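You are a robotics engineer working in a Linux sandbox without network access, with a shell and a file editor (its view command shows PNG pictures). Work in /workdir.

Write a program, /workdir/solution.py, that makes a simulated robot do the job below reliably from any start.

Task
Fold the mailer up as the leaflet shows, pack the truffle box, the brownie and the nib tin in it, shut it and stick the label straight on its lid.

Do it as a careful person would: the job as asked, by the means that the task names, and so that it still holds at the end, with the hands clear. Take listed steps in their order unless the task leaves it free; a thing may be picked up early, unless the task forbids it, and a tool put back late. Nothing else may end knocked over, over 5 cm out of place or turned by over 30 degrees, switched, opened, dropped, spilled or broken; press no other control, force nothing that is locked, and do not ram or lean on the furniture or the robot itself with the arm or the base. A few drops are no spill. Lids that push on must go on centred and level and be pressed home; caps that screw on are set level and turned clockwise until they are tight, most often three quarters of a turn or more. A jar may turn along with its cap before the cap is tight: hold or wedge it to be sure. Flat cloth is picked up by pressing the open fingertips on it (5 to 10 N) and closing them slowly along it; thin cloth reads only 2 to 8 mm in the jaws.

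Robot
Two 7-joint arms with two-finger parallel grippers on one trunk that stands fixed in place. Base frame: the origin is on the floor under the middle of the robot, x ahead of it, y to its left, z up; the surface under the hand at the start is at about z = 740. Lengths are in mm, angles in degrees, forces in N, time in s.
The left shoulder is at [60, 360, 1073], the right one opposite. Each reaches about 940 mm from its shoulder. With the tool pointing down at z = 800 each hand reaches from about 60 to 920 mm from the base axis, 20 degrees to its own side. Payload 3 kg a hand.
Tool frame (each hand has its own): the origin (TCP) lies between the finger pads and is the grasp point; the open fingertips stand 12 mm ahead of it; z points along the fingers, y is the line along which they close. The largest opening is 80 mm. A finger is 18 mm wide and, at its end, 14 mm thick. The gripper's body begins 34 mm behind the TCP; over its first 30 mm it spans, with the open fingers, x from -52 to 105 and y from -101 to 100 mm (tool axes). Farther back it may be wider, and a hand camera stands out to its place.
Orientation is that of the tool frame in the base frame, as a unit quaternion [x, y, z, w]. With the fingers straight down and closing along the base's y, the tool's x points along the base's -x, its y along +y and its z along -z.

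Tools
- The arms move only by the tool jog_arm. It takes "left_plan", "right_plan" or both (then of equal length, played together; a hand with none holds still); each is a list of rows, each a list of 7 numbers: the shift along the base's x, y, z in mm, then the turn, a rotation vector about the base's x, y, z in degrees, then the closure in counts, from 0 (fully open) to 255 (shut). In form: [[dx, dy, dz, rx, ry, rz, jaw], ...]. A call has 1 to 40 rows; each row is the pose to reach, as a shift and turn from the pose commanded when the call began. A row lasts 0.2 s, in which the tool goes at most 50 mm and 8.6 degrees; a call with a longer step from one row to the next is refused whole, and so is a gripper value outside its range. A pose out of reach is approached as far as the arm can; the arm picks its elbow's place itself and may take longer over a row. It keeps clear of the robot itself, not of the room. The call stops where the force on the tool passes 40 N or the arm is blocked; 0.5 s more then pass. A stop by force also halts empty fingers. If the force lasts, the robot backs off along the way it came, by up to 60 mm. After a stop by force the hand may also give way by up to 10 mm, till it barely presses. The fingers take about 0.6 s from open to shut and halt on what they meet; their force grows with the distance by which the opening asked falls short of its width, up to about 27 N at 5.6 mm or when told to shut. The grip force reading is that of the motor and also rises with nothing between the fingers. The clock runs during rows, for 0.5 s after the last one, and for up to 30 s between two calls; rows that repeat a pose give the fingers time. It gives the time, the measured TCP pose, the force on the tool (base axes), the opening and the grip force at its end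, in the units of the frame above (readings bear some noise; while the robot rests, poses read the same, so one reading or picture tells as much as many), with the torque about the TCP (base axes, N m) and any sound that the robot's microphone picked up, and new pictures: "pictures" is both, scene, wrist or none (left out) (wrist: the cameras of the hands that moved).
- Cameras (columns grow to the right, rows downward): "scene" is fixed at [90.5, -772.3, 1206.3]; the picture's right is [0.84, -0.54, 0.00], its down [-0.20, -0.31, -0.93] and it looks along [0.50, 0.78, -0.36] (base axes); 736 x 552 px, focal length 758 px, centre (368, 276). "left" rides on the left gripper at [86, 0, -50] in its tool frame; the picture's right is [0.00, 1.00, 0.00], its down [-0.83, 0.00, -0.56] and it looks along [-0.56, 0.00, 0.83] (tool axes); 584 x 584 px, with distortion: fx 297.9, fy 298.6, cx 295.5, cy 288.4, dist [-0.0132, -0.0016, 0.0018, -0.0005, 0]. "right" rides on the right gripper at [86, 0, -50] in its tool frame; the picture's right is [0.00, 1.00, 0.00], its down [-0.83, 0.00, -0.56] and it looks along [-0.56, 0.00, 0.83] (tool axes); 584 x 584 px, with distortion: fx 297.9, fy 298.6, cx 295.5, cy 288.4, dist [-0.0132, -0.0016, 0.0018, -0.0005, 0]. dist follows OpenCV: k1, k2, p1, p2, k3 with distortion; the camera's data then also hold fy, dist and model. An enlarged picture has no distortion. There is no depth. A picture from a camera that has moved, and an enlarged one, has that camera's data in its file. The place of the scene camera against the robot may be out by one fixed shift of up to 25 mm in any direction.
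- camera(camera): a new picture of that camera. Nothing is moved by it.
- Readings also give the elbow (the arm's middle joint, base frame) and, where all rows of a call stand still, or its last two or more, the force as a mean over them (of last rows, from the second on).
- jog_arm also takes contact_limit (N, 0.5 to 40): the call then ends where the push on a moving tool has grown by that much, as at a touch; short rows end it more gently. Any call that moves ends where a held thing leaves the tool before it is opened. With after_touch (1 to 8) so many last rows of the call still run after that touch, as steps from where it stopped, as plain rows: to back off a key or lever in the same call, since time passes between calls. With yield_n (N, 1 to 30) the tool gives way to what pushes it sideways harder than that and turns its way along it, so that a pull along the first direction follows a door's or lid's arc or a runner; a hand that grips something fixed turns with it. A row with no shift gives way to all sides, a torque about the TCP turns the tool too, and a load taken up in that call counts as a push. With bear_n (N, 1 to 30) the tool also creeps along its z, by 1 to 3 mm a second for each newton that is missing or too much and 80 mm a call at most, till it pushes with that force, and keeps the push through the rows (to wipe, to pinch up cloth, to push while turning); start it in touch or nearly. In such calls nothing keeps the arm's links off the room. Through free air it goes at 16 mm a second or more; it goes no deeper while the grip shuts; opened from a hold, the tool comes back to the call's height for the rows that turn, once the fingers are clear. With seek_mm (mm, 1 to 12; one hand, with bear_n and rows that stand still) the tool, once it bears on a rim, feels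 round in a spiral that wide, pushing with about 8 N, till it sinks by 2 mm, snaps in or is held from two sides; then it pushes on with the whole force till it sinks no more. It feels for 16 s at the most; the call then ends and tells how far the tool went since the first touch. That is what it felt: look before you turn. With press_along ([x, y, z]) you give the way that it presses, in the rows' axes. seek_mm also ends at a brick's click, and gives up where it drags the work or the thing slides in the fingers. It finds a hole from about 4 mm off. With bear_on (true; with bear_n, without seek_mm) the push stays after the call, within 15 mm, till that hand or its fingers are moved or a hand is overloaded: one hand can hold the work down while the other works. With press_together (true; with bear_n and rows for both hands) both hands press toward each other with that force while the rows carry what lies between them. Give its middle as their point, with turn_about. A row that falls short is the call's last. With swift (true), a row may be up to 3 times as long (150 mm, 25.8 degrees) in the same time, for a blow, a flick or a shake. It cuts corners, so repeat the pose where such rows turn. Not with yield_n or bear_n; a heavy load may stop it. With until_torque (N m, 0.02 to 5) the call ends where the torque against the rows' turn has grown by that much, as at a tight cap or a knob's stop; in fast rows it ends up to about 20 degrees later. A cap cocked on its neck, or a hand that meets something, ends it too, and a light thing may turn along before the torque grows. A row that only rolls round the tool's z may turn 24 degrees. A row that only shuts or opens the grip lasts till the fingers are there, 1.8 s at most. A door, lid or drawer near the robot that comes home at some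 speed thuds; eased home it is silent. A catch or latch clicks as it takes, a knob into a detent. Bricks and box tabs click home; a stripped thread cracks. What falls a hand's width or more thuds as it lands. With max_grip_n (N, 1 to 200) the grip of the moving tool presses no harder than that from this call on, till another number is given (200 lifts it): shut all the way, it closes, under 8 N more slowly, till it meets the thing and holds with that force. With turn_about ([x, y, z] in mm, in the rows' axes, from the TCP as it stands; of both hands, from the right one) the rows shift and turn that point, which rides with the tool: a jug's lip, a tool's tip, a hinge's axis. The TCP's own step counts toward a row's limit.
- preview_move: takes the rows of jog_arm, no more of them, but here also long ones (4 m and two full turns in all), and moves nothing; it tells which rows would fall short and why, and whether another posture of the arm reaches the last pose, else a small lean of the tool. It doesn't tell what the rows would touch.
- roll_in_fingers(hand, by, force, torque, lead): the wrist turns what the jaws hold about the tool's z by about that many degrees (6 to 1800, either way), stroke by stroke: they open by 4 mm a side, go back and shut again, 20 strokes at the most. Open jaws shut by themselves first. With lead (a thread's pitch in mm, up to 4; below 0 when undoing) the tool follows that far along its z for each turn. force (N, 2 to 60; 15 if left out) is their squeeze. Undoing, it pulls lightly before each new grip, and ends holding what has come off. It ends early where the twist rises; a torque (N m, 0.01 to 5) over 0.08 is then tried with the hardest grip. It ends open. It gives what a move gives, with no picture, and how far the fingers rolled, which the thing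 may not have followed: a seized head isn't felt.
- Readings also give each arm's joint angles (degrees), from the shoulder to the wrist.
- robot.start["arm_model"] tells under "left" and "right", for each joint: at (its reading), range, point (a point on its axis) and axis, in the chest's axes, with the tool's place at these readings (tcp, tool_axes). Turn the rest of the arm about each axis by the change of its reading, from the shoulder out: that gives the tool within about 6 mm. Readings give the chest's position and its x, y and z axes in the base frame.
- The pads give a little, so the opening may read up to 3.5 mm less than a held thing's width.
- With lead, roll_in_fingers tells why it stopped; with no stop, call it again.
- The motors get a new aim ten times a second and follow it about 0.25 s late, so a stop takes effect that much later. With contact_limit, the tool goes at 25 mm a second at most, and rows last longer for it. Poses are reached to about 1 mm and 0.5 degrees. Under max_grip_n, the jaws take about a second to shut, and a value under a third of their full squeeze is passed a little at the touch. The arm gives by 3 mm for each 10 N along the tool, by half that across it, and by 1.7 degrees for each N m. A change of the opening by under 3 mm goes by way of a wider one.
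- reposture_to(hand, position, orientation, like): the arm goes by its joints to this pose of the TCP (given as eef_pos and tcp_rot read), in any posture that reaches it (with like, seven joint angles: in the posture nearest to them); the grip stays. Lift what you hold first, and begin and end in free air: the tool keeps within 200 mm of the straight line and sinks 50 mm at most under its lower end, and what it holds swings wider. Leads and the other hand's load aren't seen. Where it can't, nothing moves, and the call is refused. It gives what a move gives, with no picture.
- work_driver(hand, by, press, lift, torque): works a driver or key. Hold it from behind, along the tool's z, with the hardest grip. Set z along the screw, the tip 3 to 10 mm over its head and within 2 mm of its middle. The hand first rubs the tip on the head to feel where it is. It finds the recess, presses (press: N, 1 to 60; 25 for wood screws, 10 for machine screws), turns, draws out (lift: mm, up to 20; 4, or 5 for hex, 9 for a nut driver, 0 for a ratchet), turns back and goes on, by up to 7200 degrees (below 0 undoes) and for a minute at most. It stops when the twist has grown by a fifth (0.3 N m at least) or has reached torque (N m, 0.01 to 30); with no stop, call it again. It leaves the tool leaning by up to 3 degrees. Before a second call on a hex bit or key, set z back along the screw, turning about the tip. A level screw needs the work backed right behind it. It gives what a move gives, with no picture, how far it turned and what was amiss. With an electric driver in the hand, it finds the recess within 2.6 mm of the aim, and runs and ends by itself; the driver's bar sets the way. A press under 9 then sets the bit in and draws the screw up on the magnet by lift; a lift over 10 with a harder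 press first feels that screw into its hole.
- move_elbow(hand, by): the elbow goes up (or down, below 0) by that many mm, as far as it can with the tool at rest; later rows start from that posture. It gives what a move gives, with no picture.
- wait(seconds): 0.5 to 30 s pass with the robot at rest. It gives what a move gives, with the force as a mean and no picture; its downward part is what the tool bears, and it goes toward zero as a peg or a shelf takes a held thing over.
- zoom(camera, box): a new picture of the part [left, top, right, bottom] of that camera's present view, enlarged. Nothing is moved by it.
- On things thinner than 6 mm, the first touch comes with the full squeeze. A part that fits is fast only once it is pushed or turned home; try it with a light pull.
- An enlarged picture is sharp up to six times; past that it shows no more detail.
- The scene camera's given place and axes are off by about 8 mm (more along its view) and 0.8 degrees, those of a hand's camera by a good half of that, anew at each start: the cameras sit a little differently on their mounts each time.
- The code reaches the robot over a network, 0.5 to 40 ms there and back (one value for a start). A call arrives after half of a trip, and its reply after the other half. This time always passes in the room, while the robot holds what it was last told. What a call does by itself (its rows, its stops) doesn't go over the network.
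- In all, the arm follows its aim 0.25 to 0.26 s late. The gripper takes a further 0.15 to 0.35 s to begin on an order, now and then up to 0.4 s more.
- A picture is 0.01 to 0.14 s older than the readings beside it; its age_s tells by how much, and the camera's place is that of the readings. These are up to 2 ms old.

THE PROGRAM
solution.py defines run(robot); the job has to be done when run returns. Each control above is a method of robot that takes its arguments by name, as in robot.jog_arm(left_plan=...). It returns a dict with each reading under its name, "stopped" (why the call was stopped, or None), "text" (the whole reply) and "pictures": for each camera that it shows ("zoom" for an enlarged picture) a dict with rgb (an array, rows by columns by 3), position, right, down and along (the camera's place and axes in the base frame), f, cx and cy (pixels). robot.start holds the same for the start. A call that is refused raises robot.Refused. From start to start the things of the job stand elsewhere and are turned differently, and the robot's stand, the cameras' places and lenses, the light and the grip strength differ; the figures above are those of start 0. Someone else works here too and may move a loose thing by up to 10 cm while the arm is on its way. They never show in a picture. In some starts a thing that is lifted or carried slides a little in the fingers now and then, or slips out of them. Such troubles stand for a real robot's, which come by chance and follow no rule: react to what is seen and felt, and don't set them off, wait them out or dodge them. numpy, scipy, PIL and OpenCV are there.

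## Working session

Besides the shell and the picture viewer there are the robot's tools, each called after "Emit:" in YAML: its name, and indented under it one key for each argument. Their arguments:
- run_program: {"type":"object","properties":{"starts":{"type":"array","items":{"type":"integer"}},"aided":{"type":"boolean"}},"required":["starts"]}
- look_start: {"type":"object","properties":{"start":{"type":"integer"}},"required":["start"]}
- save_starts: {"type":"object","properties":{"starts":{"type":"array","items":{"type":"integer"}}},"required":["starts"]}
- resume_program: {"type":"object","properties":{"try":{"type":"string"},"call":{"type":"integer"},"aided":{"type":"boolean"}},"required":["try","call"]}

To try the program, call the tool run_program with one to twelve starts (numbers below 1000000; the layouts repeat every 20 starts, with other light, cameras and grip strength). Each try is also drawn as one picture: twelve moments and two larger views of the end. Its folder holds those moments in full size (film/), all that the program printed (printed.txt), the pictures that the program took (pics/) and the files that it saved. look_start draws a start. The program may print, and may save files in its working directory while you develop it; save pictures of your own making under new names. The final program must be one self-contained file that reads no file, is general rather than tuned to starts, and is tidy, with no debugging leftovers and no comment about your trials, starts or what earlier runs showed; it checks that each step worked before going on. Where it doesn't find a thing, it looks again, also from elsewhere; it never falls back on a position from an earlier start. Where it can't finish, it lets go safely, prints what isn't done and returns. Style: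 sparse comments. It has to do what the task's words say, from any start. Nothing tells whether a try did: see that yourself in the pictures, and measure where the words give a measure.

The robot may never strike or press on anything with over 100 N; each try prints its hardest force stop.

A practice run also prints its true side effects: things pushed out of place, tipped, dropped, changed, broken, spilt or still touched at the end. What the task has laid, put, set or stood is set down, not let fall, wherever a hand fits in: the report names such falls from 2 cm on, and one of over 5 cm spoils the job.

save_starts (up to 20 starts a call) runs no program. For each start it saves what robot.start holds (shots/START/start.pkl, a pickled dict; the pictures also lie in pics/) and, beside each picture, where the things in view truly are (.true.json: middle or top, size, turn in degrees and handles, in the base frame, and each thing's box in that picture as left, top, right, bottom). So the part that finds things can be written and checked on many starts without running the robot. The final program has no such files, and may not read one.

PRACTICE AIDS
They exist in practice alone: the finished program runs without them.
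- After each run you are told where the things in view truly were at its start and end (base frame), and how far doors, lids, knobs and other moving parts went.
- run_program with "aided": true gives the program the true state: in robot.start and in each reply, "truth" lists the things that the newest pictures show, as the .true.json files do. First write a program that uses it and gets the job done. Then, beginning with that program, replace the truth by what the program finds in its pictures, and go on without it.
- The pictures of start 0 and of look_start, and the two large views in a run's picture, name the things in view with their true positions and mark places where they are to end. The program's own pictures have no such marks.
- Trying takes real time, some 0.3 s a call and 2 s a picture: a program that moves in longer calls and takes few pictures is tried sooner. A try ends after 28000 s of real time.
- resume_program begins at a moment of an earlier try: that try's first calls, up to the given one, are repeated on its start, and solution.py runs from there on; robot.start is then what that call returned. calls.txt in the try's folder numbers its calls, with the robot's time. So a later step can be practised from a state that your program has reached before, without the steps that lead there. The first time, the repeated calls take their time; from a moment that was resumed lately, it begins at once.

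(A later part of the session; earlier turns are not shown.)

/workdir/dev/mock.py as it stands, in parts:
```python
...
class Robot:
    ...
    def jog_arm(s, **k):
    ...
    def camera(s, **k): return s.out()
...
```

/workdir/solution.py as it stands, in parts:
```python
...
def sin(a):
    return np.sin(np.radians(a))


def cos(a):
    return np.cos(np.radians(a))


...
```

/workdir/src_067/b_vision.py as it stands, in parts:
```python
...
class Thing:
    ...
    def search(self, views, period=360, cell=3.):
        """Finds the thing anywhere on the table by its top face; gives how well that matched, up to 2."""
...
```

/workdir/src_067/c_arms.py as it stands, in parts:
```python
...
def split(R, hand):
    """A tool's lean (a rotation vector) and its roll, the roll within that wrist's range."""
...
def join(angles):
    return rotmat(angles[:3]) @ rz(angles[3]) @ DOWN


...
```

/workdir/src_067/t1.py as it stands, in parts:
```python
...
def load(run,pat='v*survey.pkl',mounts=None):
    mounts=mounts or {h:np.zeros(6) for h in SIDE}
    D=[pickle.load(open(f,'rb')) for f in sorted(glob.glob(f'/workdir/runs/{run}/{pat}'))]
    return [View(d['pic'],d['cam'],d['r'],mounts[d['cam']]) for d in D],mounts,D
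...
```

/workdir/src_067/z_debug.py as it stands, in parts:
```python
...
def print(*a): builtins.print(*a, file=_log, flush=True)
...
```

View /tmp/m.png

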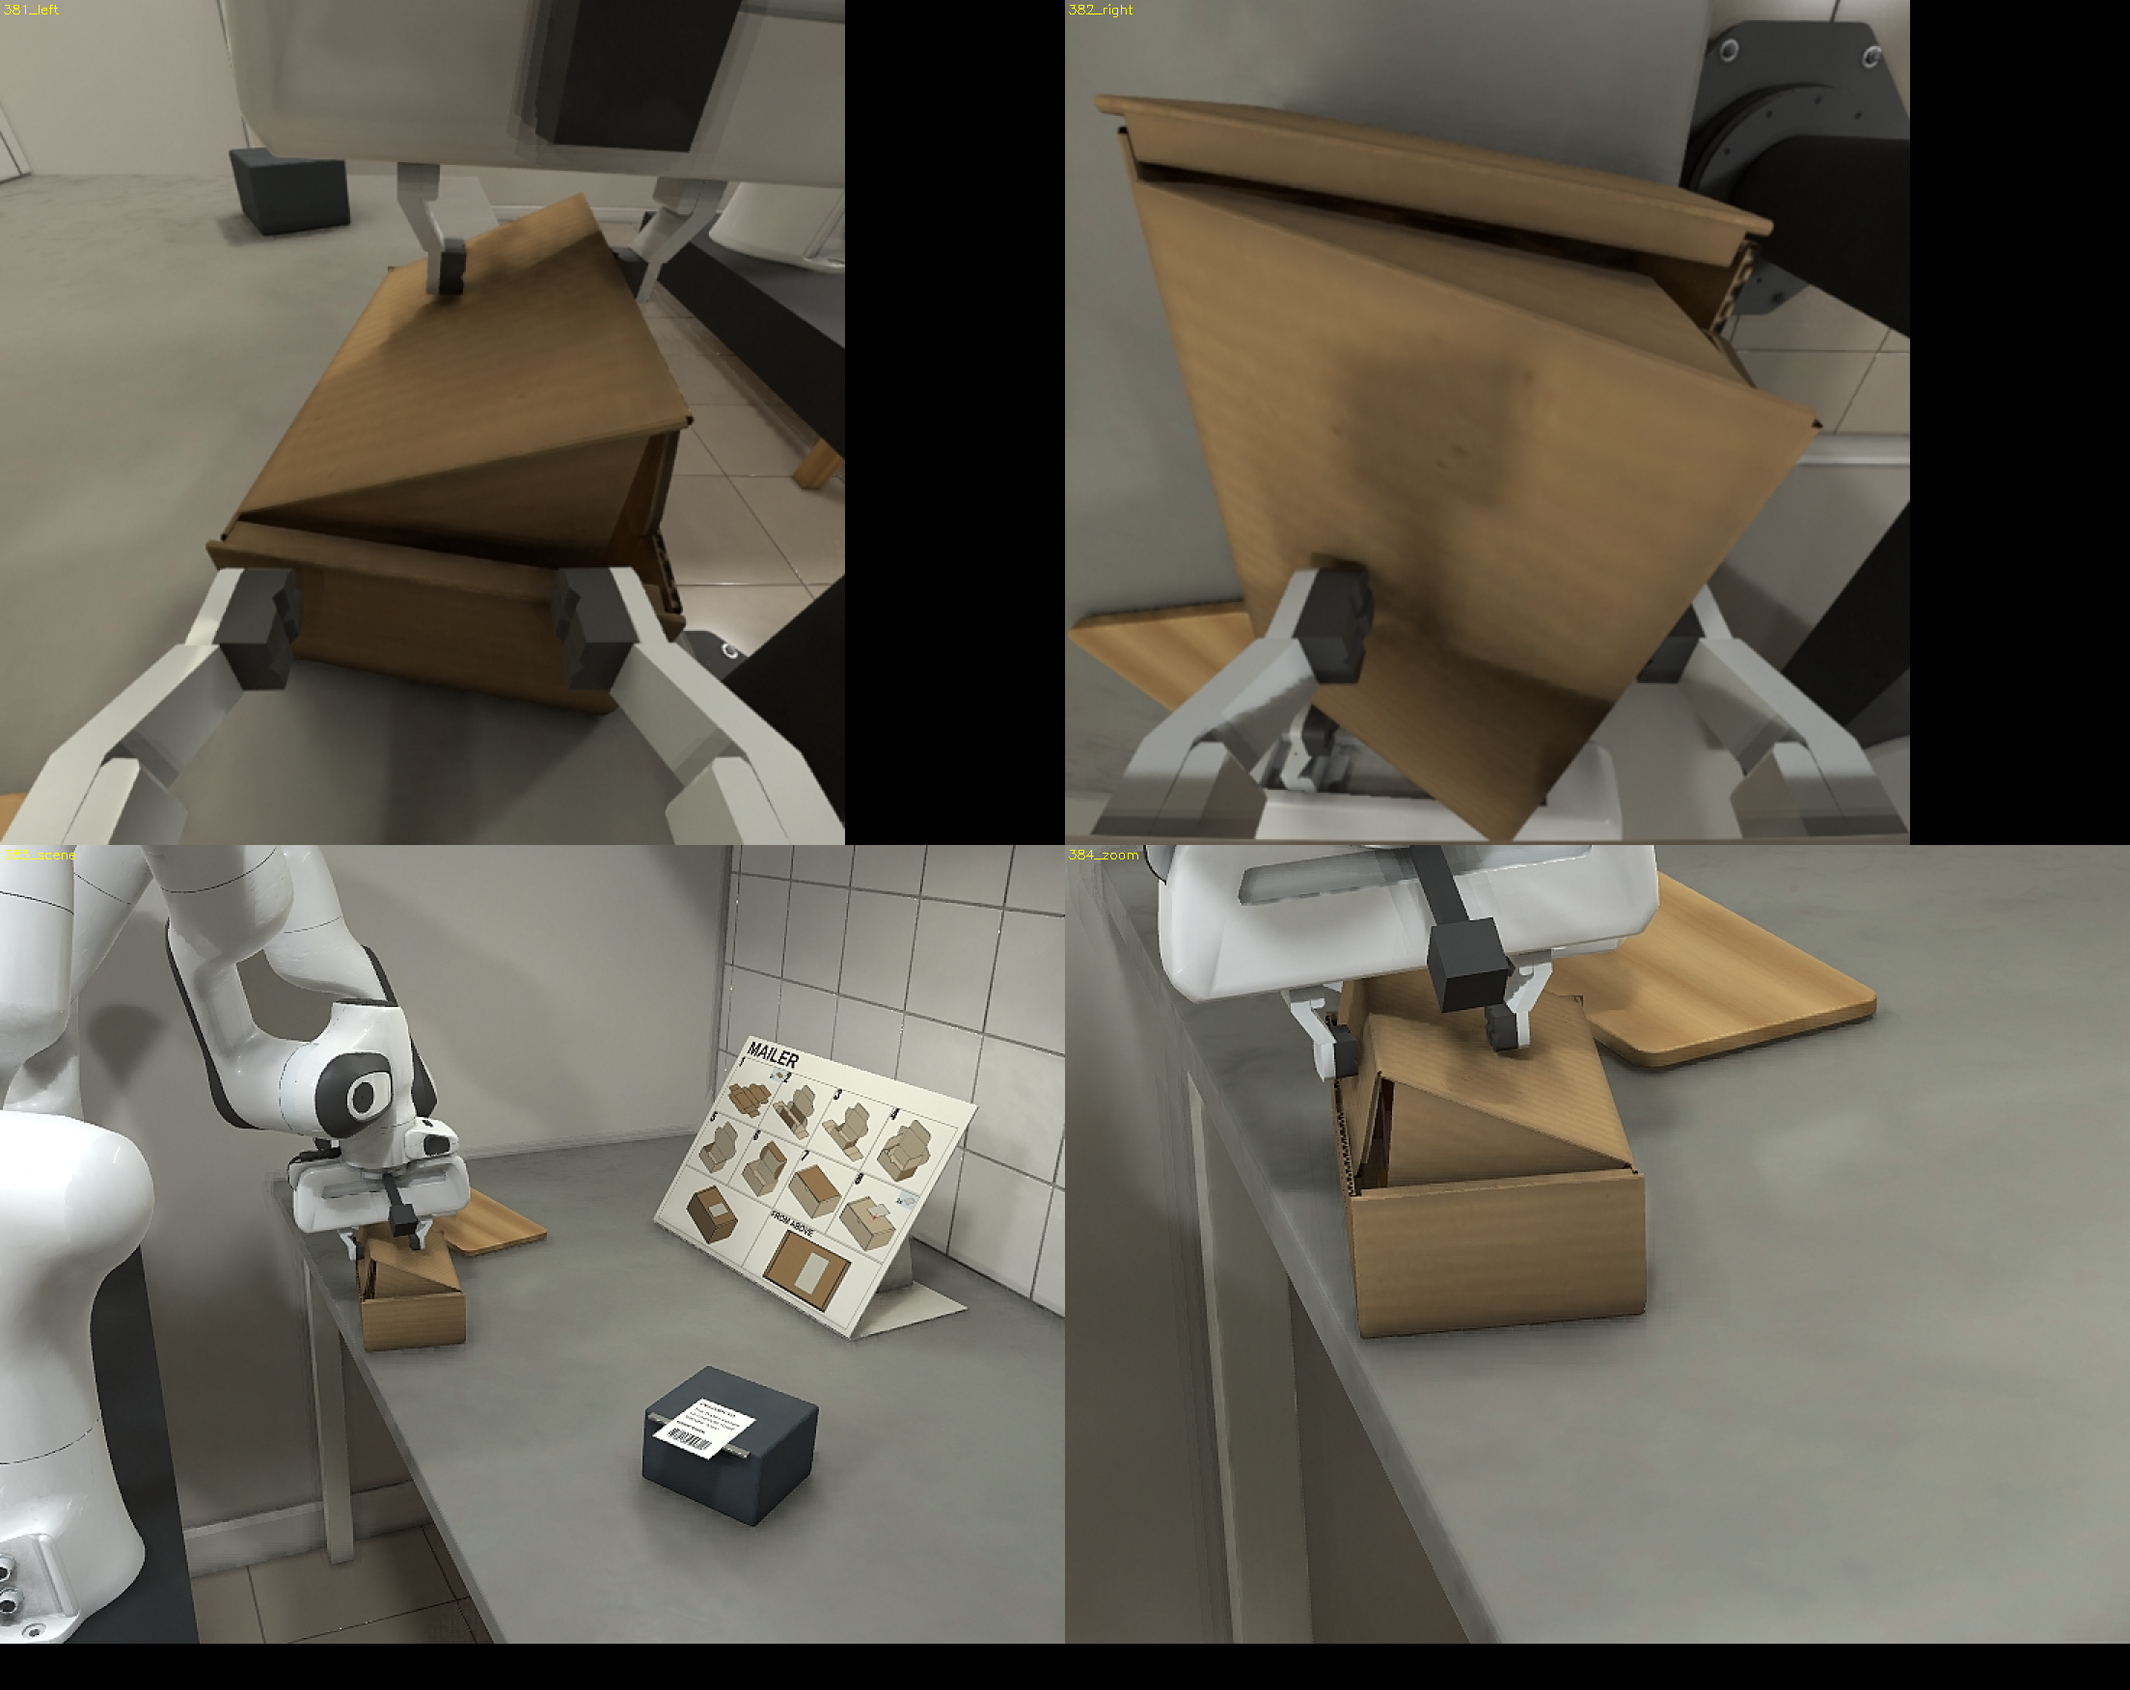

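```bash
cd /workdir; grep -n "def make_mailer" -A48 src/b_vision.py src/a_base.py | cut -d- -f3- | cut -c1-170; ls runs/*/log.txt | wc -l; grep -h close_lid runs/064_start9/log.txt runs/062_start274/log.txt | cut -c1-200
```

```text
src/b_vision.py:306:def make_mailer():
    """The blank; it rocks back on to its lid where that outweighs the rest."""
    hinges, slabs = {'rock': (None, vec(56.5, 0, 0), vec(0, 1, 0))}, [Slab(rectangle(-56.5, 56.5, -98, 98), 0, 3, 'rock')]

    def panel(name, parent, pivot, outward, outline):
        hinges[name] = parent, vec(*pivot, 1.5), np.cross(vec(*outward, 0), UP)
        slabs.append(Slab(outline, 0, 3, name))

    corner = [(259 + 22 * sin(a), 59.5 + 22 * cos(a)) for a in (0, 22.5, 45, 67.5, 90)]
    panel('front', 'rock', (-56.5, 0), (-1, 0), rectangle(-116.5, -56.5, -94.7, 94.7))
    panel('back', 'rock', (56.5, 0), (1, 0), rectangle(56.5, 117.5, -94.7, 94.7))
    panel('lid', 'back', (117.5, 0), (1, 0), rectangle(117.5, 227, -87, 87))
    panel('tuck', 'lid', (227, 0), (1, 0), [(227, 81.5), *corner, *[(u, -v) for u, v in corner[::-1]], (227, -81.5)])
    ear = [(2.8, 94.7), (58.3, 94.7), (56.5, 122), (42.5, 146), (2.8, 146)]
    inner = [(-53, 166), (53, 166), (50, 226), (-50, 226)]
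    wing = [(3, 0), (5, 10), (10, 20), (20, 32), (33, 43), (48, 51), (84, 51), (103, 0)]
    for side, s in SIDE.items():
        for wall, e in (('front', -1), ('back', 1)):
            panel(f'{side} {wall} ear', wall, (0, 94.7 * s), (0, s), [(e * (56.5 + h), v * s) for h, v in ear])
        panel(f'{side} wing', 'lid', (0, 87 * s), (0, s), [(117.5 + a, (87 + d) * s) for a, d in wing])
        panel(f'{side} outer', 'rock', (0, 98 * s), (0, s), rectangle(-57, 57, 98 * s, 159.3 * s))
        panel(f'{side} top', f'{side} outer', (0, 159.3 * s), (0, s), rectangle(-55, 55, 159.3 * s, 166 * s))
        panel(f'{side} inner', f'{side} top', (0, 166 * s), (0, s), [(u, v * s) for u, v in inner])
    thing = Thing('mailer', brown, slabs, hinges)
    thing.slack[:3] = 20, 20, 10
    return thing


def make_block(name, colour, length, width, height, z=0, axis=(0, 1, 0)):
    outline = rectangle(-length / 2, length / 2, -width / 2, width / 2)
    if length == width:
        outline = [(width / 2 * cos(a), width / 2 * sin(a)) for a in range(0, 360, 15)]
    hinge = {'tilt': (None, vec(0, 0, height / 2), vec(*axis))}
    thing = Thing(name, colour, [Slab(outline, 0, height, 'tilt')], hinge)
    thing.expect('z', z, 0)
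    thing.slack[:3] = 10, 10, 10 * (length != width)
    return thing


def make_leaflet():
    hinge = {'lean': (None, vec(0, 0, 0), vec(0, -1, 0))}
    thing = Thing('leaflet', paper, [Slab(rectangle(0, 315, -210, 210), 0, 1, 'lean', 12)], hinge)
    thing.expect('lean', 57.5, 2)
    thing.slack[:3] = 20, 20, 10
    return thing


def steps(reach, step):
    n = int(reach / step + .5)
123
[348] close_lid+13 (l[0 1 19]) r
[349] close_lid+13 (l[1 1 20]) r
[350] close_lid+16 (l[1 2 21]) r Lid=48
[351] close_lid+17 (l[0 1 20]) r
[352] close_lid+20 (l[0 1 19]) rF=[-2 1 2] Tuc=78
[353] close_lid+20 (l[0 1 19]) r Tuc=92
[354] close_lid+20 (l[0 0 20]) rF=[-2 0 3] Lid=51 Tuc=106
[355] close_lid+20 (l[0 1 20]) rF=[-3 0 3] Tuc=113
[356] close_lid+20 (l[0 2 20]) rF=[-1 -1 5]
[357] close_lid+20 (l[1 1 20]) rF=[-1 -1 6] Lid=60
[358] close_lid+21 (l[0 2 21]) rF=[2 -2 3] Lid=79 Tuc=99
[359] close_lid+22 (l[0 0 19]) r Lid=86 Tuc=94
[360] close_lid+23 (l[0 1 19]) r
[361] close_lid+23 (l[2 0 19]) rF=[-2 -1 7] Lid=91 Tuc=88
[362] close_lid+24 wait (l[0 1 20]) (r[-1 -1 7])
[363] close_lid+25 (l[-1 1 19]) r Bac=91
[402] close_lid+13 (l[-2 0 21]) r Bac=88
[403] close_lid+13 (l[0 0 20]) r
[404] close_lid+16 (l[0 0 21]) rF=[1 1 3] Lid=48
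[405] close_lid+17 (l[1 0 21]) r
[406] close_lid+20 (l[-2 0 20]) r Tuc=79
[407] close_lid+20 (l[0 0 21]) rF=[-2 0 2] Tuc=93
[408] close_lid+20 (l[0 0 20]) r Tuc=108
[409] close_lid+20 (l[1 0 20]) rF=[-4 -1 5] Lid=52 Tuc=114
[410] close_lid+20 (l[1 -1 20]) rF=[-3 -2 8]
[411] close_lid+20 (l[1 0 21]) rF=[-1 -1 6] Lid=60
[412] close_lid+21 (l[0 0 21]) rF=[2 0 2] Lid=80 Tuc=98 maile[444 87 741 -6 0] brown[444 86 752 -6 0] tin[443 42 754 -15 0]
[413] close_lid+22 (l[-1 1 20]) r Lid=86 Tuc=93
[414] close_lid+23 (l[-1 0 20]) rF=[-1 1 2]
[415] close_lid+23 (l[-1 1 20]) rF=[-1 -2 8] Lid=91 Tuc=88
[416] close_lid+24 wait (l[0 1 20]) (r[0 -1 9])
[417] close_lid+25 (l[-2 1 20]) r
```

```bash
cd /workdir; python3 - <<'E'
import glob,re
for f in sorted(glob.glob('runs/*/log.txt')):
    L=[l for l in open(f) if 'close_lid+' in l]
    if len(L)<14: continue
    # the six marks
    from collections import Counter
    c=Counter(re.search(r'close_lid\+(\d+)',l)[1] for l in L); k=[a for a,n in c.items() if n>=6]
    if not k: continue
    i=[j for j,l in enumerate(L) if f'close_lid+{k[0]} ' in l]
    def s(l): return re.sub(r'\(l\[[^)]*\)','',l.split(' ',2)[2]).strip().split(' maile')[0][:44]
    print(f[5:-8].replace('_start',':'), ' | '.join(s(L[j]) for j in (i[3],i[4],i[5],i[5]+1)), len(i))
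E
```

```text
050:139 rF=[-4 1 4] Lid=53 Tuc=114 | rF=[-2 -3 8] | rF=[-1 -3 7] Lid=59 | r Lid=80 Tuc=98 tin[460 -31 754 42 0] 6
050:140 rF=[-3 1 2] Tuc=112 | rF=[-3 -2 8] | rF=[1 1 6] Lid=62 | r Lid=81 Tuc=98 6
052:153 rF=[-3 -1 2] Tuc=116 | rF=[-2 -2 8] Lid=53 | rF=[2 -1 6] Lid=59 | r Lid=80 Tuc=98 box[389 76 761 179 0] 6
052:156 rF=[-2 -1 4] Tuc=117 | rF=[-1 -1 7] | rF=[0 -2 7] Lid=59 | r Lid=80 Tuc=98 tin[389 -32 754 -3 0] 6
056:184 rF=[-3 2 2] Lid=52 Tuc=115 | rF=[-4 -2 7] | rF=[-2 -3 9] Lid=59 | rF=[3 -1 2] Lid=77 Tuc=100 6
056:189 rF=[-2 2 2] Lid=53 Tuc=114 | rF=[0 2 4] | rF=[1 0 5] Lid=61 Tuc=110 | rF=[2 0 2] Lid=79 Tuc=98 6
057:201 r | r | r | move_elbow 10
057:207 rF=[-3 -1 3] Tuc=114 | rF=[-3 -1 7] | rF=[0 0 7] Lid=60 Tuc=111 | r Lid=80 Tuc=98 tin[475 -30 754 101 0] 6
057:210 rF=[-3 1 3] Lid=53 Tuc=113 | rF=[-3 0 8] | rF=[0 -1 6] Lid=60 Tuc=110 | r Fro=88 Lid=80 Tuc=98 6
059:223 rF=[-2 -1 3] !!STOP stopped in row 3 (right  | rF=[-3 -2 5] Tuc=108 | rF=[-4 -2 7] Lid=57 | rF=[1 0 6] Lid=64 Tuc=105 7
059:226 rF=[-3 1 3] Tuc=116 | rF=[-3 -2 6] Lid=53 | rF=[0 -2 6] Lid=58 | rF=[1 -1 2] Lid=79 Tuc=98 6
059:228 rF=[-2 0 2] Tuc=115 | rF=[-3 0 6] | rF=[0 -2 6] Lid=60 | rF=[1 0 2] Lid=81 Tuc=97 6
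060:231 rF=[-2 1 3] Tuc=114 | rF=[-3 0 7] | rF=[-1 -1 6] Lid=60 | r Lid=81 Tuc=97 6
060:235 rF=[-4 0 3] Tuc=115 | rF=[-2 -3 7] | rF=[-1 -2 6] Lid=60 | r Lid=80 Tuc=98 6
060:237 rF=[-4 0 3] Tuc=116 | rF=[-2 -1 8] | rF=[-1 -1 8] Lid=59 | rF=[2 0 3] Lid=80 Tuc=98 6
060:238 rF=[-4 -1 4] Tuc=115 | rF=[-3 -2 6] Lid=54 | rF=[0 -1 7] Lid=59 | rF=[2 0 2] Lid=79 Tuc=98 6
061:241 rF=[-2 0 3] Tuc=114 | rF=[-3 -2 7] Lid=54 | rF=[0 -2 7] Lid=61 | r Lid=80 Tuc=98 6
061:245 rF=[-5 0 3] Tuc=112 | rF=[-2 0 6] | rF=[0 0 6] Lid=60 Tuc=109 | rF=[2 0 2] Lid=79 Tuc=98 6
061:252 rF=[-3 0 3] Tuc=113 | rF=[-2 -2 7] | rF=[0 0 6] Lid=58 Tuc=110 | rF=[2 0 2] Lid=80 Tuc=98 tin[456 76 754 78 0 6
062:262 rF=[-4 -1 3] Tuc=116 | rF=[-2 0 6] | rF=[1 -1 6] Lid=60 | r Lid=80 Tuc=98 brown[487 14 752 179 0] tin[ 6
062:269 rF=[-3 1 3] Tuc=116 | rF=[-4 0 6] Lid=54 | rF=[3 0 5] Lid=58 | rF=[2 0 2] Lid=79 Tuc=98 6
062:274 rF=[-4 -1 5] Lid=52 Tuc=114 | rF=[-3 -2 8] | rF=[-1 -1 6] Lid=60 | rF=[2 0 2] Lid=80 Tuc=98 6
064:1 rF=[-3 1 3] Lid=54 Tuc=113 | rF=[-2 -1 7] | rF=[0 2 6] Lid=60 Tuc=110 | r Lid=80 Tuc=98 6
064:105 rF=[-4 -1 4] Tuc=114 | rF=[-2 1 6] Lid=54 | rF=[-1 -1 6] Lid=60 | rF=[3 0 3] Lid=80 Tuc=98 tin[457 -8 754 -17  6
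064:260 rF=[-4 1 3] Tuc=117 | rF=[-2 -1 6] | rF=[1 1 5] Lid=59 | r Lid=80 Tuc=98 6
064:9 rF=[-3 0 3] Tuc=113 | rF=[-1 -1 5] | rF=[-1 -1 6] Lid=60 | rF=[2 -2 3] Lid=79 Tuc=99 6
```

```bash
cd /workdir; python3 - <<'E'
import glob,re
for f in sorted(glob.glob('runs/0[4-6]*/log.txt')):
    T=open(f).read()
    if 'close_lid+' not in T: continue
    a,b=T[:T.index('close_lid+')],T[T.index('close_lid+'):]
    g=lambda s,k: re.findall(k+r'=(-?\d+)(?![\d/])',s)
    e=[l for l in T.split('\n') if l.startswith('END')]
    print(f[5:-8].replace('_start',':'), 'L',g(a,'lWin')[-2:],g(b,'lWin'),'R',g(a,'rWin')[-2:],g(b,'rWin'), re.sub(' +',' ',e[0][10:75]) if e else '')
E
python3 - <<'E'
import cv2
P='/workdir/runs/068_start367/pics/'
a=cv2.imread(P+'381_left.png')[260:460,330:530]; b=cv2.imread(P+'382_right.png')[130:330,384:584]; c=cv2.imread(P+'384_zoom.png')[110:310,140:340]
cv2.imwrite('/tmp/m.png',cv2.hconcat([cv2.resize(cv2.convertScaleAbs(x,alpha=1.6),None,fx=3,fy=3,interpolation=cv2.INTER_CUBIC) for x in (a,b,c)]))
E
```

```text
050:139 L ['132', '94'] [] R ['135', '94'] [] bro[ 2 0 12]-1 tru[ 1 46 21]-1 nib[ -1 -39 14]43 lab[ -6 -19 6
050:140 L ['132', '94'] [] R ['133', '94'] [] bro[ 2 -1 12]0 tru[ 3 45 21]0 nib[ 0 -40 14]-21 lab[ -4 -22 62
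052:153 L ['135', '94'] [] R ['132', '94'] [] bro[ 5 2 12]-2 tru[ 4 45 21]-1 nib[ 3 -38 14]80 lab[ -6 -20 6
052:156 L ['132', '94'] [] R ['133', '94'] [] bro[ 2 1 12]0 tru[ 2 41 21]0 nib[ 1 -39 14]-3 lab[ -6 -23 62]
056:184 L ['131', '94'] [] R ['134', '94'] [] bro[ 4 0 12]1 tru[ 4 45 21]0 nib[ 1 -40 14]-42 lab[ 3 -20 62
056:189 L ['133', '94'] [] R ['133', '94'] [] bro[ 5 -1 12]-3 tru[ 4 42 21]-2 nib[ 4 -42 14]12 lab[ 0 -23 6
057:201 L ['134', '94'] [] R ['131', '98'] [] bro[ 1 5 12]0 tru[-10 55 21]4 nib[ -1 -43 14]-55 lab[ 112 -45
057:207 L ['131', '94'] [] R ['133', '94'] [] bro[-2 11 12]2 tru[-3 55 21]2 nib[ -3 -43 14]-78 lab[ 0 -21 62
057:210 L ['132', '94'] [] R ['133', '93'] [] bro[-1 6 12]0 tru[ 2 55 21]-1 nib[ 0 -45 14]-35 lab[ -2 -22 6
059:223 L ['131', '94'] [] R ['134', '93'] [] bro[ 0 7 12]-1 tru[-1 55 21]-1 nib[ -1 -43 14]-53 lab[ -2 -18 
059:226 L ['131', '94'] [] R ['134', '94'] [] bro[ 3 9 12]1 tru[ 2 56 21]0 nib[ 1 -44 14]27 lab[ -3 -18 62]
059:228 L ['129', '94'] [] R ['133', '94'] [] bro[ 2 5 12]0 tru[-1 55 21]0 nib[ -2 -43 14]74 lab[ -1 -23 62]
060:231 L ['130', '98'] [] R ['131', '94'] [] bro[ 2 5 12]0 tru[ 1 55 21]0 nib[ 0 -44 14]-54 lab[ 0 -21 62
060:235 L ['130', '95'] [] R ['135', '94'] [] bro[ 1 6 12]0 tru[ 0 55 21]0 nib[ 1 -44 14]-29 lab[ 1 -21 62
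060:237 L ['132', '95'] [] R ['132', '94'] [] bro[ 3 8 12]0 tru[ 2 54 21]0 nib[ 1 -44 14]5 lab[ 5 0 62]-11 
060:238 L ['134', '94'] [] R ['132', '94'] [] bro[ 2 4 12]0 tru[ 2 53 21]-1 nib[ 1 -44 14]29 lab[ -3 -21 62
061:241 L ['132', '93'] [] R ['134', '94'] [] bro[ 2 7 12]-1 tru[ 2 55 21]0 nib[ 0 -44 14]-55 lab[ 0 -22 6
061:245 L ['133', '93'] [] R ['131', '93'] [] bro[ 1 5 12]0 tru[ 2 53 21]0 nib[ 1 -44 14]-16 lab[ -2 -21 62
061:252 L ['128', '93'] [] R ['132', '94'] [] bro[ 2 6 12]0 tru[ 3 53 21]-1 nib[ 0 -43 14]79 lab[ -2 -25 62
062:262 L ['133', '94'] [] R ['133', '94'] [] bro[ 3 0 12]0 tru[ 1 56 21]-1 nib[ 1 -45 14]89 lab[ 0 -23 62
062:269 L ['130', '94'] [] R ['134', '95'] [] bro[ 4 0 12]0 tru[ 0 53 21]0 nib[ -1 -44 14]13 lab[ 2 -24 62]
062:274 L ['135', '93'] [] R ['130', '94'] [] bro[ 0 -1 12]0 tru[ 0 51 21]0 nib[ 3 -45 14]-9 lab[ -1 -22 62]
064:1 L ['134', '92'] [] R ['133', '94'] [] bro[ 2 0 12]0 tru[ 2 55 21]-1 nib[ 1 -44 14]-54 lab[ -2 -23 6
064:105 L ['133', '94'] [] R ['133', '93'] [] bro[ 2 0 12]0 tru[ 2 56 21]-2 nib[ 0 -44 14]-16 lab[ -1 -25 6
064:260 L ['131', '94'] [] R ['131', '94'] [] bro[ 1 -2 12]0 tru[ 4 54 21]0 nib[ 3 -44 14]-19 lab[ -1 -19 62
064:9 L ['132', '94'] [] R ['136', '95'] [] bro[ 4 1 12]-1 tru[ 2 57 21]-1 nib[ -2 -43 14]13 lab[ 0 -23 6
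```

View /tmp/m.png

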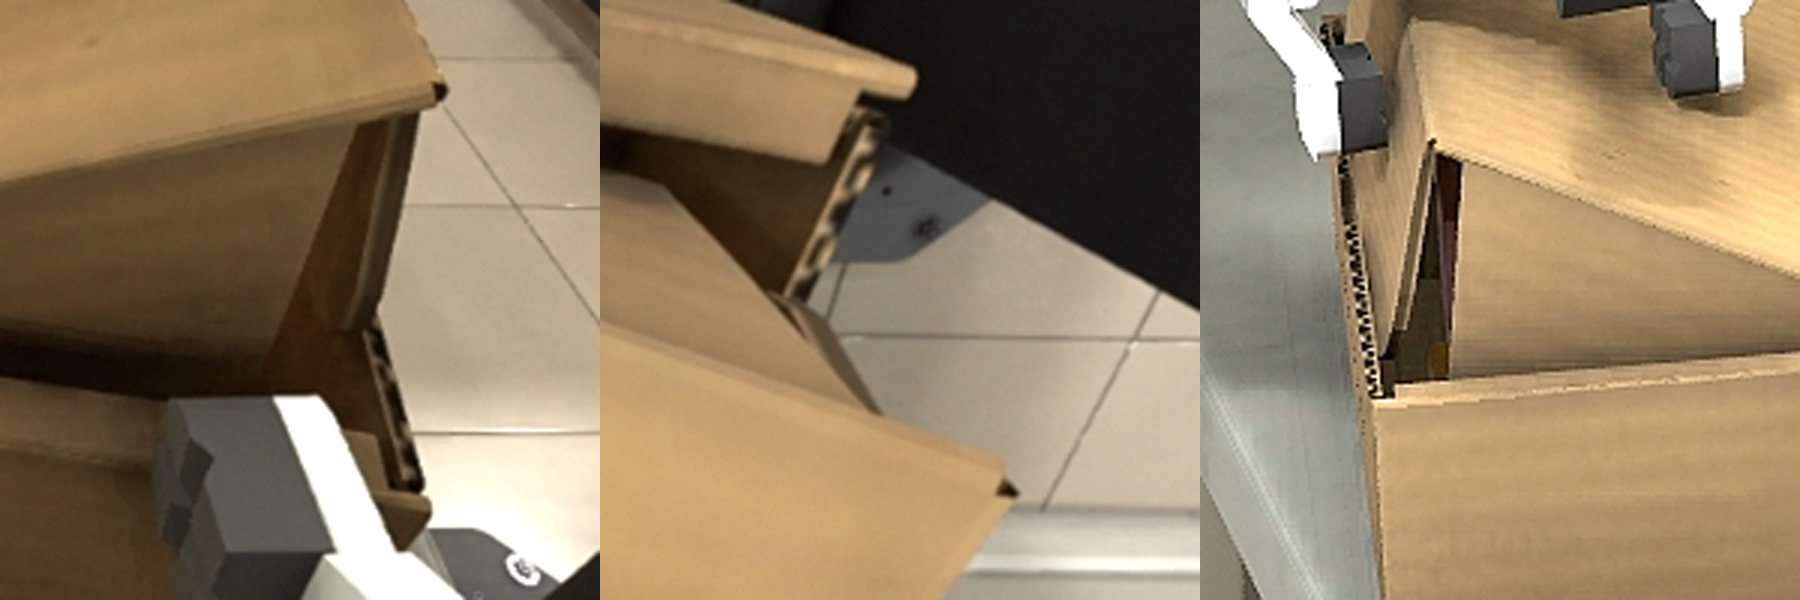

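```bash
cd /workdir; cat > dev/probe.py <<'E'
import numpy as np
def run(robot):
    c, s = np.cos(np.radians(-10)), np.sin(np.radians(-10))
    def say(tag, r):
        T = {t['name']: t for t in r.get('truth') or ()}
        print(tag, r['right_contact_force'], r['right_grip_width'], [T.get('mailer ' + n, {}).get('now') for n in ('back wall', 'lid', 'tuck flap', 'left lid wing', 'front wall')], [T.get(n, {}).get('centre') for n in ('mailer', 'truffle box')], r.get('stopped'))
    def go(u, z, w=56):
        n = 4
        say((u, z, w), robot.jog_arm(right_plan=[[c * u * k / n, s * u * k / n, z * k / n, 0, 0, 0, round(255 * (1 - w / 80))] for k in (1, 2, 3, 4, 4)], pictures='scene'))
    go(0, 0); go(0, 4); go(0, 3); go(2, 3); go(1, 0, 52); go(0, -3, 52); go(0, -3, 52); go(0, -3, 52); go(0, -3, 52)
    robot.camera(camera='left')
E
cp dev/probe.py solution.py
```

```text
(no output)
```

Emit:
resume_program:
  try: "067_start367"
  call: 335
  aided: true

```text
start 367: the program ran to its end; ended at 563 s after 10 calls; force stops 0; side effects: post box lid is still touched; post box flap is still touched; post box left side is still touched; post box left roll is still touched; picture: runs/069_start367/film.png
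truly, at the start (base frame, mm): mailer middle [569.0, -58.0, 741.0], turned -129.0 degrees; truffle box middle [595.0, 358.0, 770.0], turned -78.0 degrees; mailer inside top [572.0, -61.0, 743.0], turned -129.0 degrees; brownie middle [613.0, 275.0, 761.0], turned -75.0 degrees; nib tin middle [631.0, 195.0, 763.0], turned 12.0 degrees; label middle [603.0, -460.0, 815.0], turned -61.0 degrees; mailer right back ear middle [560.0, -206.0, 741.0], turned to 0.0 degrees (shut 90.0, open 0.0); small beech board middle [613.0, 275.0, 746.0], turned 12.0 degrees; mailer right lid wing middle [634.0, -253.0, 741.0], turned to 0.0 degrees (shut 90.0, open 0.0); mailer right wall top middle [466.0, -185.0, 741.0], turned to 0.0 degrees (shut 90.0, open 0.0); mailer right inner wall middle [445.0, -211.0, 741.0], turned to 0.0 degrees (shut 90.0, open 0.0); mailer right outer wall middle [487.0, -159.0, 741.0], turned to -0.0 degrees (shut 90.0, open 0.0); mailer left front ear middle [577.0, 89.0, 741.0], turned to -0.0 degrees (shut 90.0, open 0.0); label feeder middle [640.0, -439.0, 777.0], turned -61.0 degrees; mailer back wall middle [636.0, -113.0, 741.0], turned to -0.0 degrees (shut 90.0, open 0.0); mailer lid middle [703.0, -167.0, 741.0], turned to -0.0 degrees (shut 90.0, open 0.0)
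truly, at the end (base frame, mm): mailer middle [454.0, 7.0, 741.0], turned -102.0 degrees; label middle [603.0, -460.0, 815.0], turned -61.0 degrees; mailer left wall top middle [473.0, 99.0, 803.0], turned to 88.9 degrees (shut 90.0, open 0.0); mailer left lid wing middle [466.0, 89.0, 806.0], turned to 100.5 degrees (shut 90.0, open 0.0); mailer tuck flap middle [411.0, 16.0, 823.0], turned to 115.6 degrees (shut 90.0, open 0.0); mailer lid middle [459.0, 6.0, 826.0], turned to 63.2 degrees (shut 90.0, open 0.0); mailer left outer wall middle [473.0, 103.0, 772.0], turned to 90.4 degrees (shut 90.0, open 0.0); mailer left inner wall middle [472.0, 96.0, 773.0], turned to 90.4 degrees (shut 90.0, open 0.0); mailer right lid wing middle [432.0, -76.0, 806.0], turned to 94.4 degrees (shut 90.0, open 0.0); mailer front wall middle [398.0, 18.0, 772.0], turned to 89.1 degrees (shut 90.0, open 0.0); mailer right wall top middle [434.0, -86.0, 802.0], turned to 92.5 degrees (shut 90.0, open 0.0); mailer right inner wall middle [435.0, -83.0, 772.0], turned to 86.8 degrees (shut 90.0, open 0.0); mailer right front ear middle [403.0, -80.0, 771.0], turned to 89.5 degrees (shut 90.0, open 0.0); mailer back wall middle [508.0, -4.0, 772.0], turned to 91.3 degrees (shut 90.0, open 0.0); mailer right outer wall middle [434.0, -90.0, 772.0], turned to 89.6 degrees (shut 90.0, open 0.0); small beech board middle [613.0, 275.0, 746.0], turned 12.0 degrees
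truly, parts that move: mailer right back ear turns from 90 (shut) to 0 (open) degrees: 0 at the start, 0 to 0 on the way, 0 at the end; mailer right lid wing turns from 90 (shut) to 0 (open) degrees: 0 at the start, 0 to 94.4 on the way, 94.4 at the end; mailer right wall top turns from 90 (shut) to 0 (open) degrees: 0 at the start, 0 to 92.5 on the way, 92.5 at the end; mailer right inner wall turns from 90 (shut) to 0 (open) degrees: 0 at the start, 0 to 86.8 on the way, 86.8 at the end; mailer right outer wall turns from 90 (shut) to 0 (open) degrees: -0 at the start, -0 to 89.6 on the way, 89.6 at the end; mailer left front ear turns from 90 (shut) to 0 (open) degrees: -0 at the start, -0 to -0 on the way, -0 at the end; mailer back wall turns from 90 (shut) to 0 (open) degrees: -0 at the start, -0 to 91.3 on the way, 91.3 at the end; mailer lid turns from 90 (shut) to 0 (open) degrees: -0 at the start, -0 to 63.2 on the way, 63.2 at the end
(0, 0, 56) [12.7, -6.8, 23.0] 58.3 [91.3, 62.9, 104.4, 98.5, 89.1] [[457.0, 7.0, 741.0], [468.0, 64.0, 761.0]] None
(0, 4, 56) [10.7, -5.3, 15.8] 58.5 [91.3, 62.7, 104.4, 98.9, 89.1] [[456.0, 7.0, 741.0], [468.0, 64.0, 761.0]] None
(0, 3, 56) [8.8, -6.0, 12.5] 58.3 [91.3, 62.6, 104.5, 99.1, 89.1] [[455.0, 7.0, 741.0], [467.0, 64.0, 761.0]] None
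(2, 3, 56) [2.8, -4.6, 9.2] 57.9 [91.3, 62.4, 105.3, 99.2, 89.1] [[454.0, 7.0, 741.0], [467.0, 63.0, 761.0]] None
(1, 0, 52) [5.6, -1.2, 8.3] 53.9 [91.3, 62.4, 113.8, 99.2, 89.1] [[454.0, 7.0, 741.0], [466.0, 63.0, 761.0]] None
(0, -3, 52) [2.7, -3.6, 15.1] 53.6 [91.3, 62.7, 113.9, 99.4, 89.1] [[454.0, 7.0, 741.0], [466.0, 63.0, 761.0]] None
(0, -3, 52) [0.0, -7.9, 20.2] 53.7 [91.3, 62.9, 114.5, 99.7, 89.1] [[454.0, 7.0, 741.0], [466.0, 63.0, 761.0]] None
(0, -3, 52) [-3.9, -5.1, 25.1] 53.0 [91.3, 63.0, 115.5, 100.1, 89.1] [[454.0, 7.0, 741.0], [466.0, 62.0, 761.0]] None
(0, -3, 52) [-3.6, -10.9, 30.2] 53.3 [91.3, 63.2, 115.6, 100.5, 89.1] [[454.0, 7.0, 741.0], [466.0, 62.0, 761.0]] None
```

```bash
cd /workdir; cp dev/final_067.py solution.py
```

```text
(no output)
```

```bash
cd /workdir; python3 - <<'E'
import glob,re,pickle,numpy as np
for d in sorted(glob.glob('runs/06[0-4]*')):
    out=[];last=None
    for f in sorted(glob.glob(d+'/f*.pkl')):
        if int(f.split('/')[-1][1:4])<200: continue
        try: D=pickle.load(open(f,'rb'))
        except Exception as e: continue
        T=D['truth']
        if 'mailer' not in T or 'truffle box' not in T: continue
        m=T['mailer'];a=np.radians(m['yaw']+90)
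        def loc(n):
            p=np.array(T[n]['centre'])-m['centre']; return -np.sin(a)*p[0]+np.cos(a)*p[1], p[2]
        v,z=loc('truffle box')
        if abs(v)<70 and z<23 and D['name']!='mailer': out.append(f"{f.split('/')[-1][1:-4]}:{v:.0f}")
    print(d[5:],*out[:14])
E
grep -n "squeeze_flap" runs/060_start231/log.txt | tail -14 | cut -c1-150; sed -n 280,318p runs/067_start367/calls.txt | tr '\n' ';'
```

```text
060_start231 252_tru:54 257_nib:54 259_nib:54 268_nib:54 274_nib:55 337_lab:55 348_lab:55 362_lab:55
060_start235 241_tru:54 246_nib:54 248_nib:54 257_nib:54 263_nib:55 333_lab:55 345_lab:55 358_lab:54
060_start237 264_tru:51 269_nib:51 271_nib:51 289_nib:51 321_nib:51 323_nib:51 332_nib:51 338_nib:52 408_lab:53 419_lab:53 439_lab:54
060_start238 239_tru:52 244_nib:52 246_nib:52 255_nib:52 261_nib:53 334_lab:53 344_lab:53 357_lab:53
061_start241 278_tru:54 283_nib:54 285_nib:54 294_nib:54 300_nib:55 371_lab:55 383_lab:55 396_lab:55
061_start245 290_tru:52 295_nib:52 297_nib:52 306_nib:52 312_nib:53 384_lab:54 395_lab:54 408_lab:54
061_start252 246_tru:52 251_nib:52 253_nib:52 262_nib:52 269_nib:53 339_lab:54 350_lab:54 363_lab:54
061_start254
062_start260
062_start262 238_tru:54 243_bro:54 245_bro:54 265_bro:54 267_bro:54 269_nib:54 271_nib:54 282_bro:54 284_bro:54 293_bro:54 300_bro:55 305_nib:55 307_nib:55 316_nib:55
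062_start269 254_tru:18 261_tru:53 266_bro:53 268_bro:53 277_bro:53 284_bro:53 291_bro:53 296_nib:53 298_nib:53 307_nib:53 313_nib:53 384_lab:53 397_lab:53 410_lab:53
062_start274 292_tru:18 299_tru:51 305_bro:51 307_bro:51 316_bro:51 323_bro:51 330_bro:51 335_nib:51 337_nib:51 346_nib:51 352_nib:51 423_lab:51 433_lab:51 446_lab:51
064_start1 221_tru:53 226_bro:53 228_bro:53 237_bro:53 244_bro:54 249_nib:54 251_nib:54 260_nib:54 266_nib:55 337_lab:55 347_lab:55 360_lab:55
064_start105 219_tru:52 224_bro:52 226_bro:52 236_bro:52 243_bro:54 248_nib:54 250_nib:54 259_nib:54 265_nib:55 336_lab:55 347_lab:55 360_lab:55
064_start260 274_tru:53 279_bro:53 281_bro:53 290_bro:53 297_bro:54 302_nib:54 304_nib:54 313_nib:54 319_nib:54 390_lab:53 402_lab:53 415_lab:53
064_start9 252_tru:54 258_bro:54 260_bro:54 270_bro:54 277_bro:57 282_nib:57 284_nib:57 293_nib:57 299_nib:56 369_lab:57 380_lab:57 393_lab:57
305:[286] squeeze_flap+7 lF=[-1 4 1] (r[-2 -1 19]) lWin=133 brown[552 5 753 -180 0]
306:[287] squeeze_flap+8 lF=[2 4 0] w=3.1 (r[-2 -1 20]) lWin=172
307:[288] squeeze_flap+10 l (r[-2 -1 20]) lWin=129
308:[289] squeeze_flap+11 l (r[-1 -1 20]) lWin=94
309:[290] squeeze_flap+6 l (r[-2 -1 20])
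310:[291] squeeze_flap+7 l (r[-3 -1 20]) lWin=131
311:[292] squeeze_flap+8 l w=3.5 (r[-2 -1 20]) lWin=172
312:[293] squeeze_flap+10 l (r[-2 -1 20]) lWin=130
313:[294] squeeze_flap+11 l (r[-2 -1 21]) lWin=98
330:[311] squeeze_flap+6 (l[1 2 16]) r
331:[312] squeeze_flap+7 (l[-2 2 15]) rF=[-2 -2 0] rWin=135
332:[313] squeeze_flap+8 (l[0 1 17]) rF=[1 -2 2] w=3.7 rWin=172 box[549 54 761 -180 0]
333:[314] squeeze_flap+10 (l[0 0 16]) r rWin=131
334:[315] squeeze_flap+11 (l[0 1 17]) r rWin=94
280 441.1 s jog_arm;281 442.4 s jog_arm;282 442.5 s camera;283 444.1 s jog_arm;284 445.3 s jog_arm;285 453.2 s jog_arm;286 453.2 s camera;287 453.3 s camera;288 456.1 s jog_arm;289 457.6 s jog_arm;290 458.5 s jog_arm;291 459.9 s jog_arm;292 459.9 s camera;293 461.5 s jog_arm;294 462.5 s move_elbow;295 465.6 s jog_arm;296 467.5 s jog_arm;297 468.9 s jog_arm;298 470.9 s jog_arm;299 472.0 s jog_arm;300 475.1 s jog_arm;301 477.1 s jog_arm;302 478.5 s jog_arm;303 480.4 s jog_arm;304 482.5 s jog_arm;305 484.0 s jog_arm;306 485.0 s jog_arm;307 486.3 s jog_arm;308 488.6 s jog_arm;309 490.3 s jog_arm;310 490.3 s camera;311 491.9 s jog_arm;312 494.0 s jog_arm;313 499.7 s jog_arm;314 505.3 s wait;315 507.6 s jog_arm;316 508.7 s jog_arm;317 512.0 s jog_arm;318 512.0 s camera;
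```

```bash
cd /workdir; python3 - <<'E'
import glob,re,collections
S=collections.Counter();D=collections.Counter();W=collections.Counter();K=collections.Counter();X=[]
for f in sorted(glob.glob('runs/0[3-6]*/log.txt')):
    for l in open(f):
        w=re.search(r' w=([\d.]+)',l); w=float(w[1]) if w else 0
        if 'take_hold+' in l and w: S[w]+=1
        if 'fold_tuck+' in l and w: K[w]+=1
        if re.search(r'squeeze_flap\+',l) and (w or 'squeeze_flap+8 ' in l):
            if re.search('Win=17',l): W[w]+=1
            elif re.search('Ear=1[67]',l): D[w]+=1
            else: X.append((f[5:-8],l.strip()[:110]))
for n,c in (('single wall',S),('single tuck',K),('ear',D),('wing',W)): print(n,sorted(c.items()))
print(len(X)); [print(*x) for x in X[-25:]]
E
```

```text
single wall [(2.4, 6), (2.5, 23), (2.6, 33), (2.7, 64), (2.8, 73), (2.9, 35), (3.0, 40), (3.1, 17), (49.0, 1), (49.2, 2), (49.3, 1), (49.4, 1), (49.5, 1), (49.6, 1), (49.7, 2), (49.8, 1), (50.4, 1), (52.3, 1), (52.5, 2), (52.6, 2)]
single tuck [(2.3, 3), (2.4, 7), (2.5, 12), (2.6, 10), (2.7, 20), (2.8, 4), (2.9, 16), (3.0, 3), (3.1, 3), (21.3, 2), (21.8, 2), (21.9, 2)]
ear [(3.5, 1), (3.7, 5), (3.8, 14), (3.9, 9), (4.0, 13), (4.1, 6), (4.2, 13), (4.3, 14), (4.4, 15), (4.5, 10), (4.6, 8), (4.7, 14), (4.8, 3), (4.9, 6), (5.0, 7), (5.1, 1), (5.2, 6), (5.5, 2), (5.7, 2), (5.9, 1)]
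wing [(3.1, 1), (3.2, 1), (3.4, 3), (3.5, 6), (3.6, 7), (3.7, 6), (3.8, 9), (3.9, 10), (4.0, 7), (4.1, 3), (4.4, 1)]
1
047_start133 [223] squeeze_flap+8 rF=[5 -8 0] Bac=92 rbEar=108 rWin=28 maile[427 105 742 9 1]
```

```bash
cd /workdir; python3 - <<'E'
import glob,re
for f in sorted(glob.glob('runs/0[3-6]*/log.txt')):
    S={'l':[],'r':[]};W={'l':[],'r':[]};E={'l':[],'r':[]};K=[]
    for l in open(f):
        m=re.search(r' ([lr])(F=\[[^\]]*\])? w=([\d.]+)',l)
        if not m or float(m[3])>12: continue
        h,w=m[1],float(m[3])
        if 'take_hold+' in l: S[h].append(w)
        if 'fold_tuck+' in l: K.append(w)
        if 'squeeze_flap+' in l: (W if 'Win=17' in l else E)[h].append(w)
    if W['l']: print(f[5:-8].replace('_start',':'),*(f"{h}: {S[h][:5]} wing {W[h]} |" for h in 'lr'),K)
E
```

```text
050:139 l: [2.6, 2.6, 2.6] wing [4.0] | r: [2.8, 2.8, 2.8] wing [4.4] | [2.6, 2.6, 2.6]
050:140 l: [3.0, 3.0, 3.0] wing [3.9] | r: [2.8, 2.7, 2.7] wing [4.1] | [2.7, 2.7, 2.8]
052:153 l: [2.8, 2.8, 2.8] wing [3.8] | r: [3.0, 3.0, 3.0] wing [3.8] | [2.5, 2.5, 2.5]
052:156 l: [2.7, 2.7, 2.7] wing [3.6] | r: [2.8, 2.8, 2.8] wing [3.7] | [2.4, 2.4, 2.4]
056:184 l: [2.8, 2.8, 2.8] wing [3.5] | r: [2.7, 2.7, 2.7] wing [3.8] | [2.5, 2.5, 2.5]
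056:189 l: [2.6, 2.6, 2.6] wing [3.7] | r: [3.1, 2.9, 2.9] wing [4.1] | [2.9, 2.9, 2.9]
057:201 l: [2.8, 2.8, 2.8, 2.8, 2.7] wing [3.6] | r: [2.9, 2.9, 2.9] wing [3.2, 3.6] | [2.9, 2.9, 2.9]
057:207 l: [2.9, 2.9, 2.9, 2.4, 2.4] wing [3.4] | r: [2.7, 2.7, 2.7] wing [4.0] | [2.9, 2.9, 2.9]
057:210 l: [2.7, 2.9, 2.9, 2.9, 2.9] wing [3.8] | r: [2.7, 2.7, 2.7] wing [3.9] | [3.0, 2.9, 2.9]
059:223 l: [2.9, 2.9, 2.9, 2.6, 2.6] wing [3.6] | r: [2.8, 2.8, 2.8] wing [4.0] | [2.7, 2.7, 2.7]
059:226 l: [3.0, 3.0, 3.0, 3.0, 3.0] wing [3.6] | r: [2.6, 2.6, 2.6] wing [3.9] | [2.6, 2.7, 2.8]
059:228 l: [3.1, 3.1, 3.1, 2.7, 2.7] wing [3.9] | r: [2.9, 2.9, 2.9] wing [4.0] | [2.6, 2.6, 2.6]
060:231 l: [2.9, 2.9, 2.9] wing [3.1, 3.5] | r: [2.5, 2.5, 2.5] wing [3.7] | [3.1, 3.1, 3.1]
060:235 l: [2.7, 2.7, 2.7, 2.5, 2.5] wing [3.8] | r: [2.8, 2.8, 2.7] wing [3.9] | [2.7, 2.7, 2.7]
060:237 l: [3.1, 3.1, 3.1, 2.8, 2.8] wing [3.9] | r: [2.8, 2.8, 2.8, 2.7, 2.7] wing [3.8] | [2.7, 2.5, 2.5]
060:238 l: [2.5, 2.5, 2.5, 2.8, 2.5] wing [3.8] | r: [2.5, 2.5, 2.5] wing [3.5] | [2.7, 2.7, 2.7]
061:241 l: [2.8, 3.1, 3.1, 2.8, 2.8] wing [3.9] | r: [2.7, 2.7, 2.7] wing [3.7] | [2.9, 2.9, 2.9]
061:245 l: [3.1, 3.1, 3.1, 3.1, 2.7] wing [3.9] | r: [2.8, 2.8, 2.8] wing [3.7] | [2.7, 2.7, 2.7]
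061:252 l: [2.7, 2.7, 2.7, 2.9, 2.9] wing [3.4] | r: [2.4, 2.4, 2.4] wing [3.9] | [2.7, 2.7, 2.7]
062:262 l: [2.5, 2.5, 2.6, 2.7, 2.7] wing [3.6] | r: [2.7, 2.7, 2.7] wing [3.7] | [2.5, 2.5, 2.5]
062:269 l: [3.0, 3.0, 3.0, 2.5, 2.5] wing [3.5] | r: [2.8, 2.8, 2.8] wing [3.8] | [2.4, 2.9, 2.5]
062:274 l: [2.8, 2.8, 2.8, 3.0, 3.0] wing [3.5] | r: [2.7, 2.7, 2.7] wing [3.6] | [2.3, 2.3, 2.3]
064:1 l: [2.8, 2.8, 2.8, 2.7, 2.7] wing [4.0] | r: [2.6, 2.6, 2.6] wing [4.0] | [2.8, 2.7, 2.8]
064:105 l: [3.0, 3.0, 3.0, 3.0, 3.0] wing [4.1] | r: [2.8, 2.8, 2.8] wing [4.0] | [3.0, 2.9, 3.0]
064:260 l: [2.7, 2.7, 2.7, 2.8, 2.6] wing [3.8] | r: [2.9, 2.9, 2.9] wing [3.5] | [2.6, 2.6, 2.6]
064:9 l: [3.0, 3.0, 3.0, 2.8, 2.8] wing [3.4] | r: [2.5, 2.5, 2.5] wing [3.9] | [2.4, 2.4, 2.4]
```

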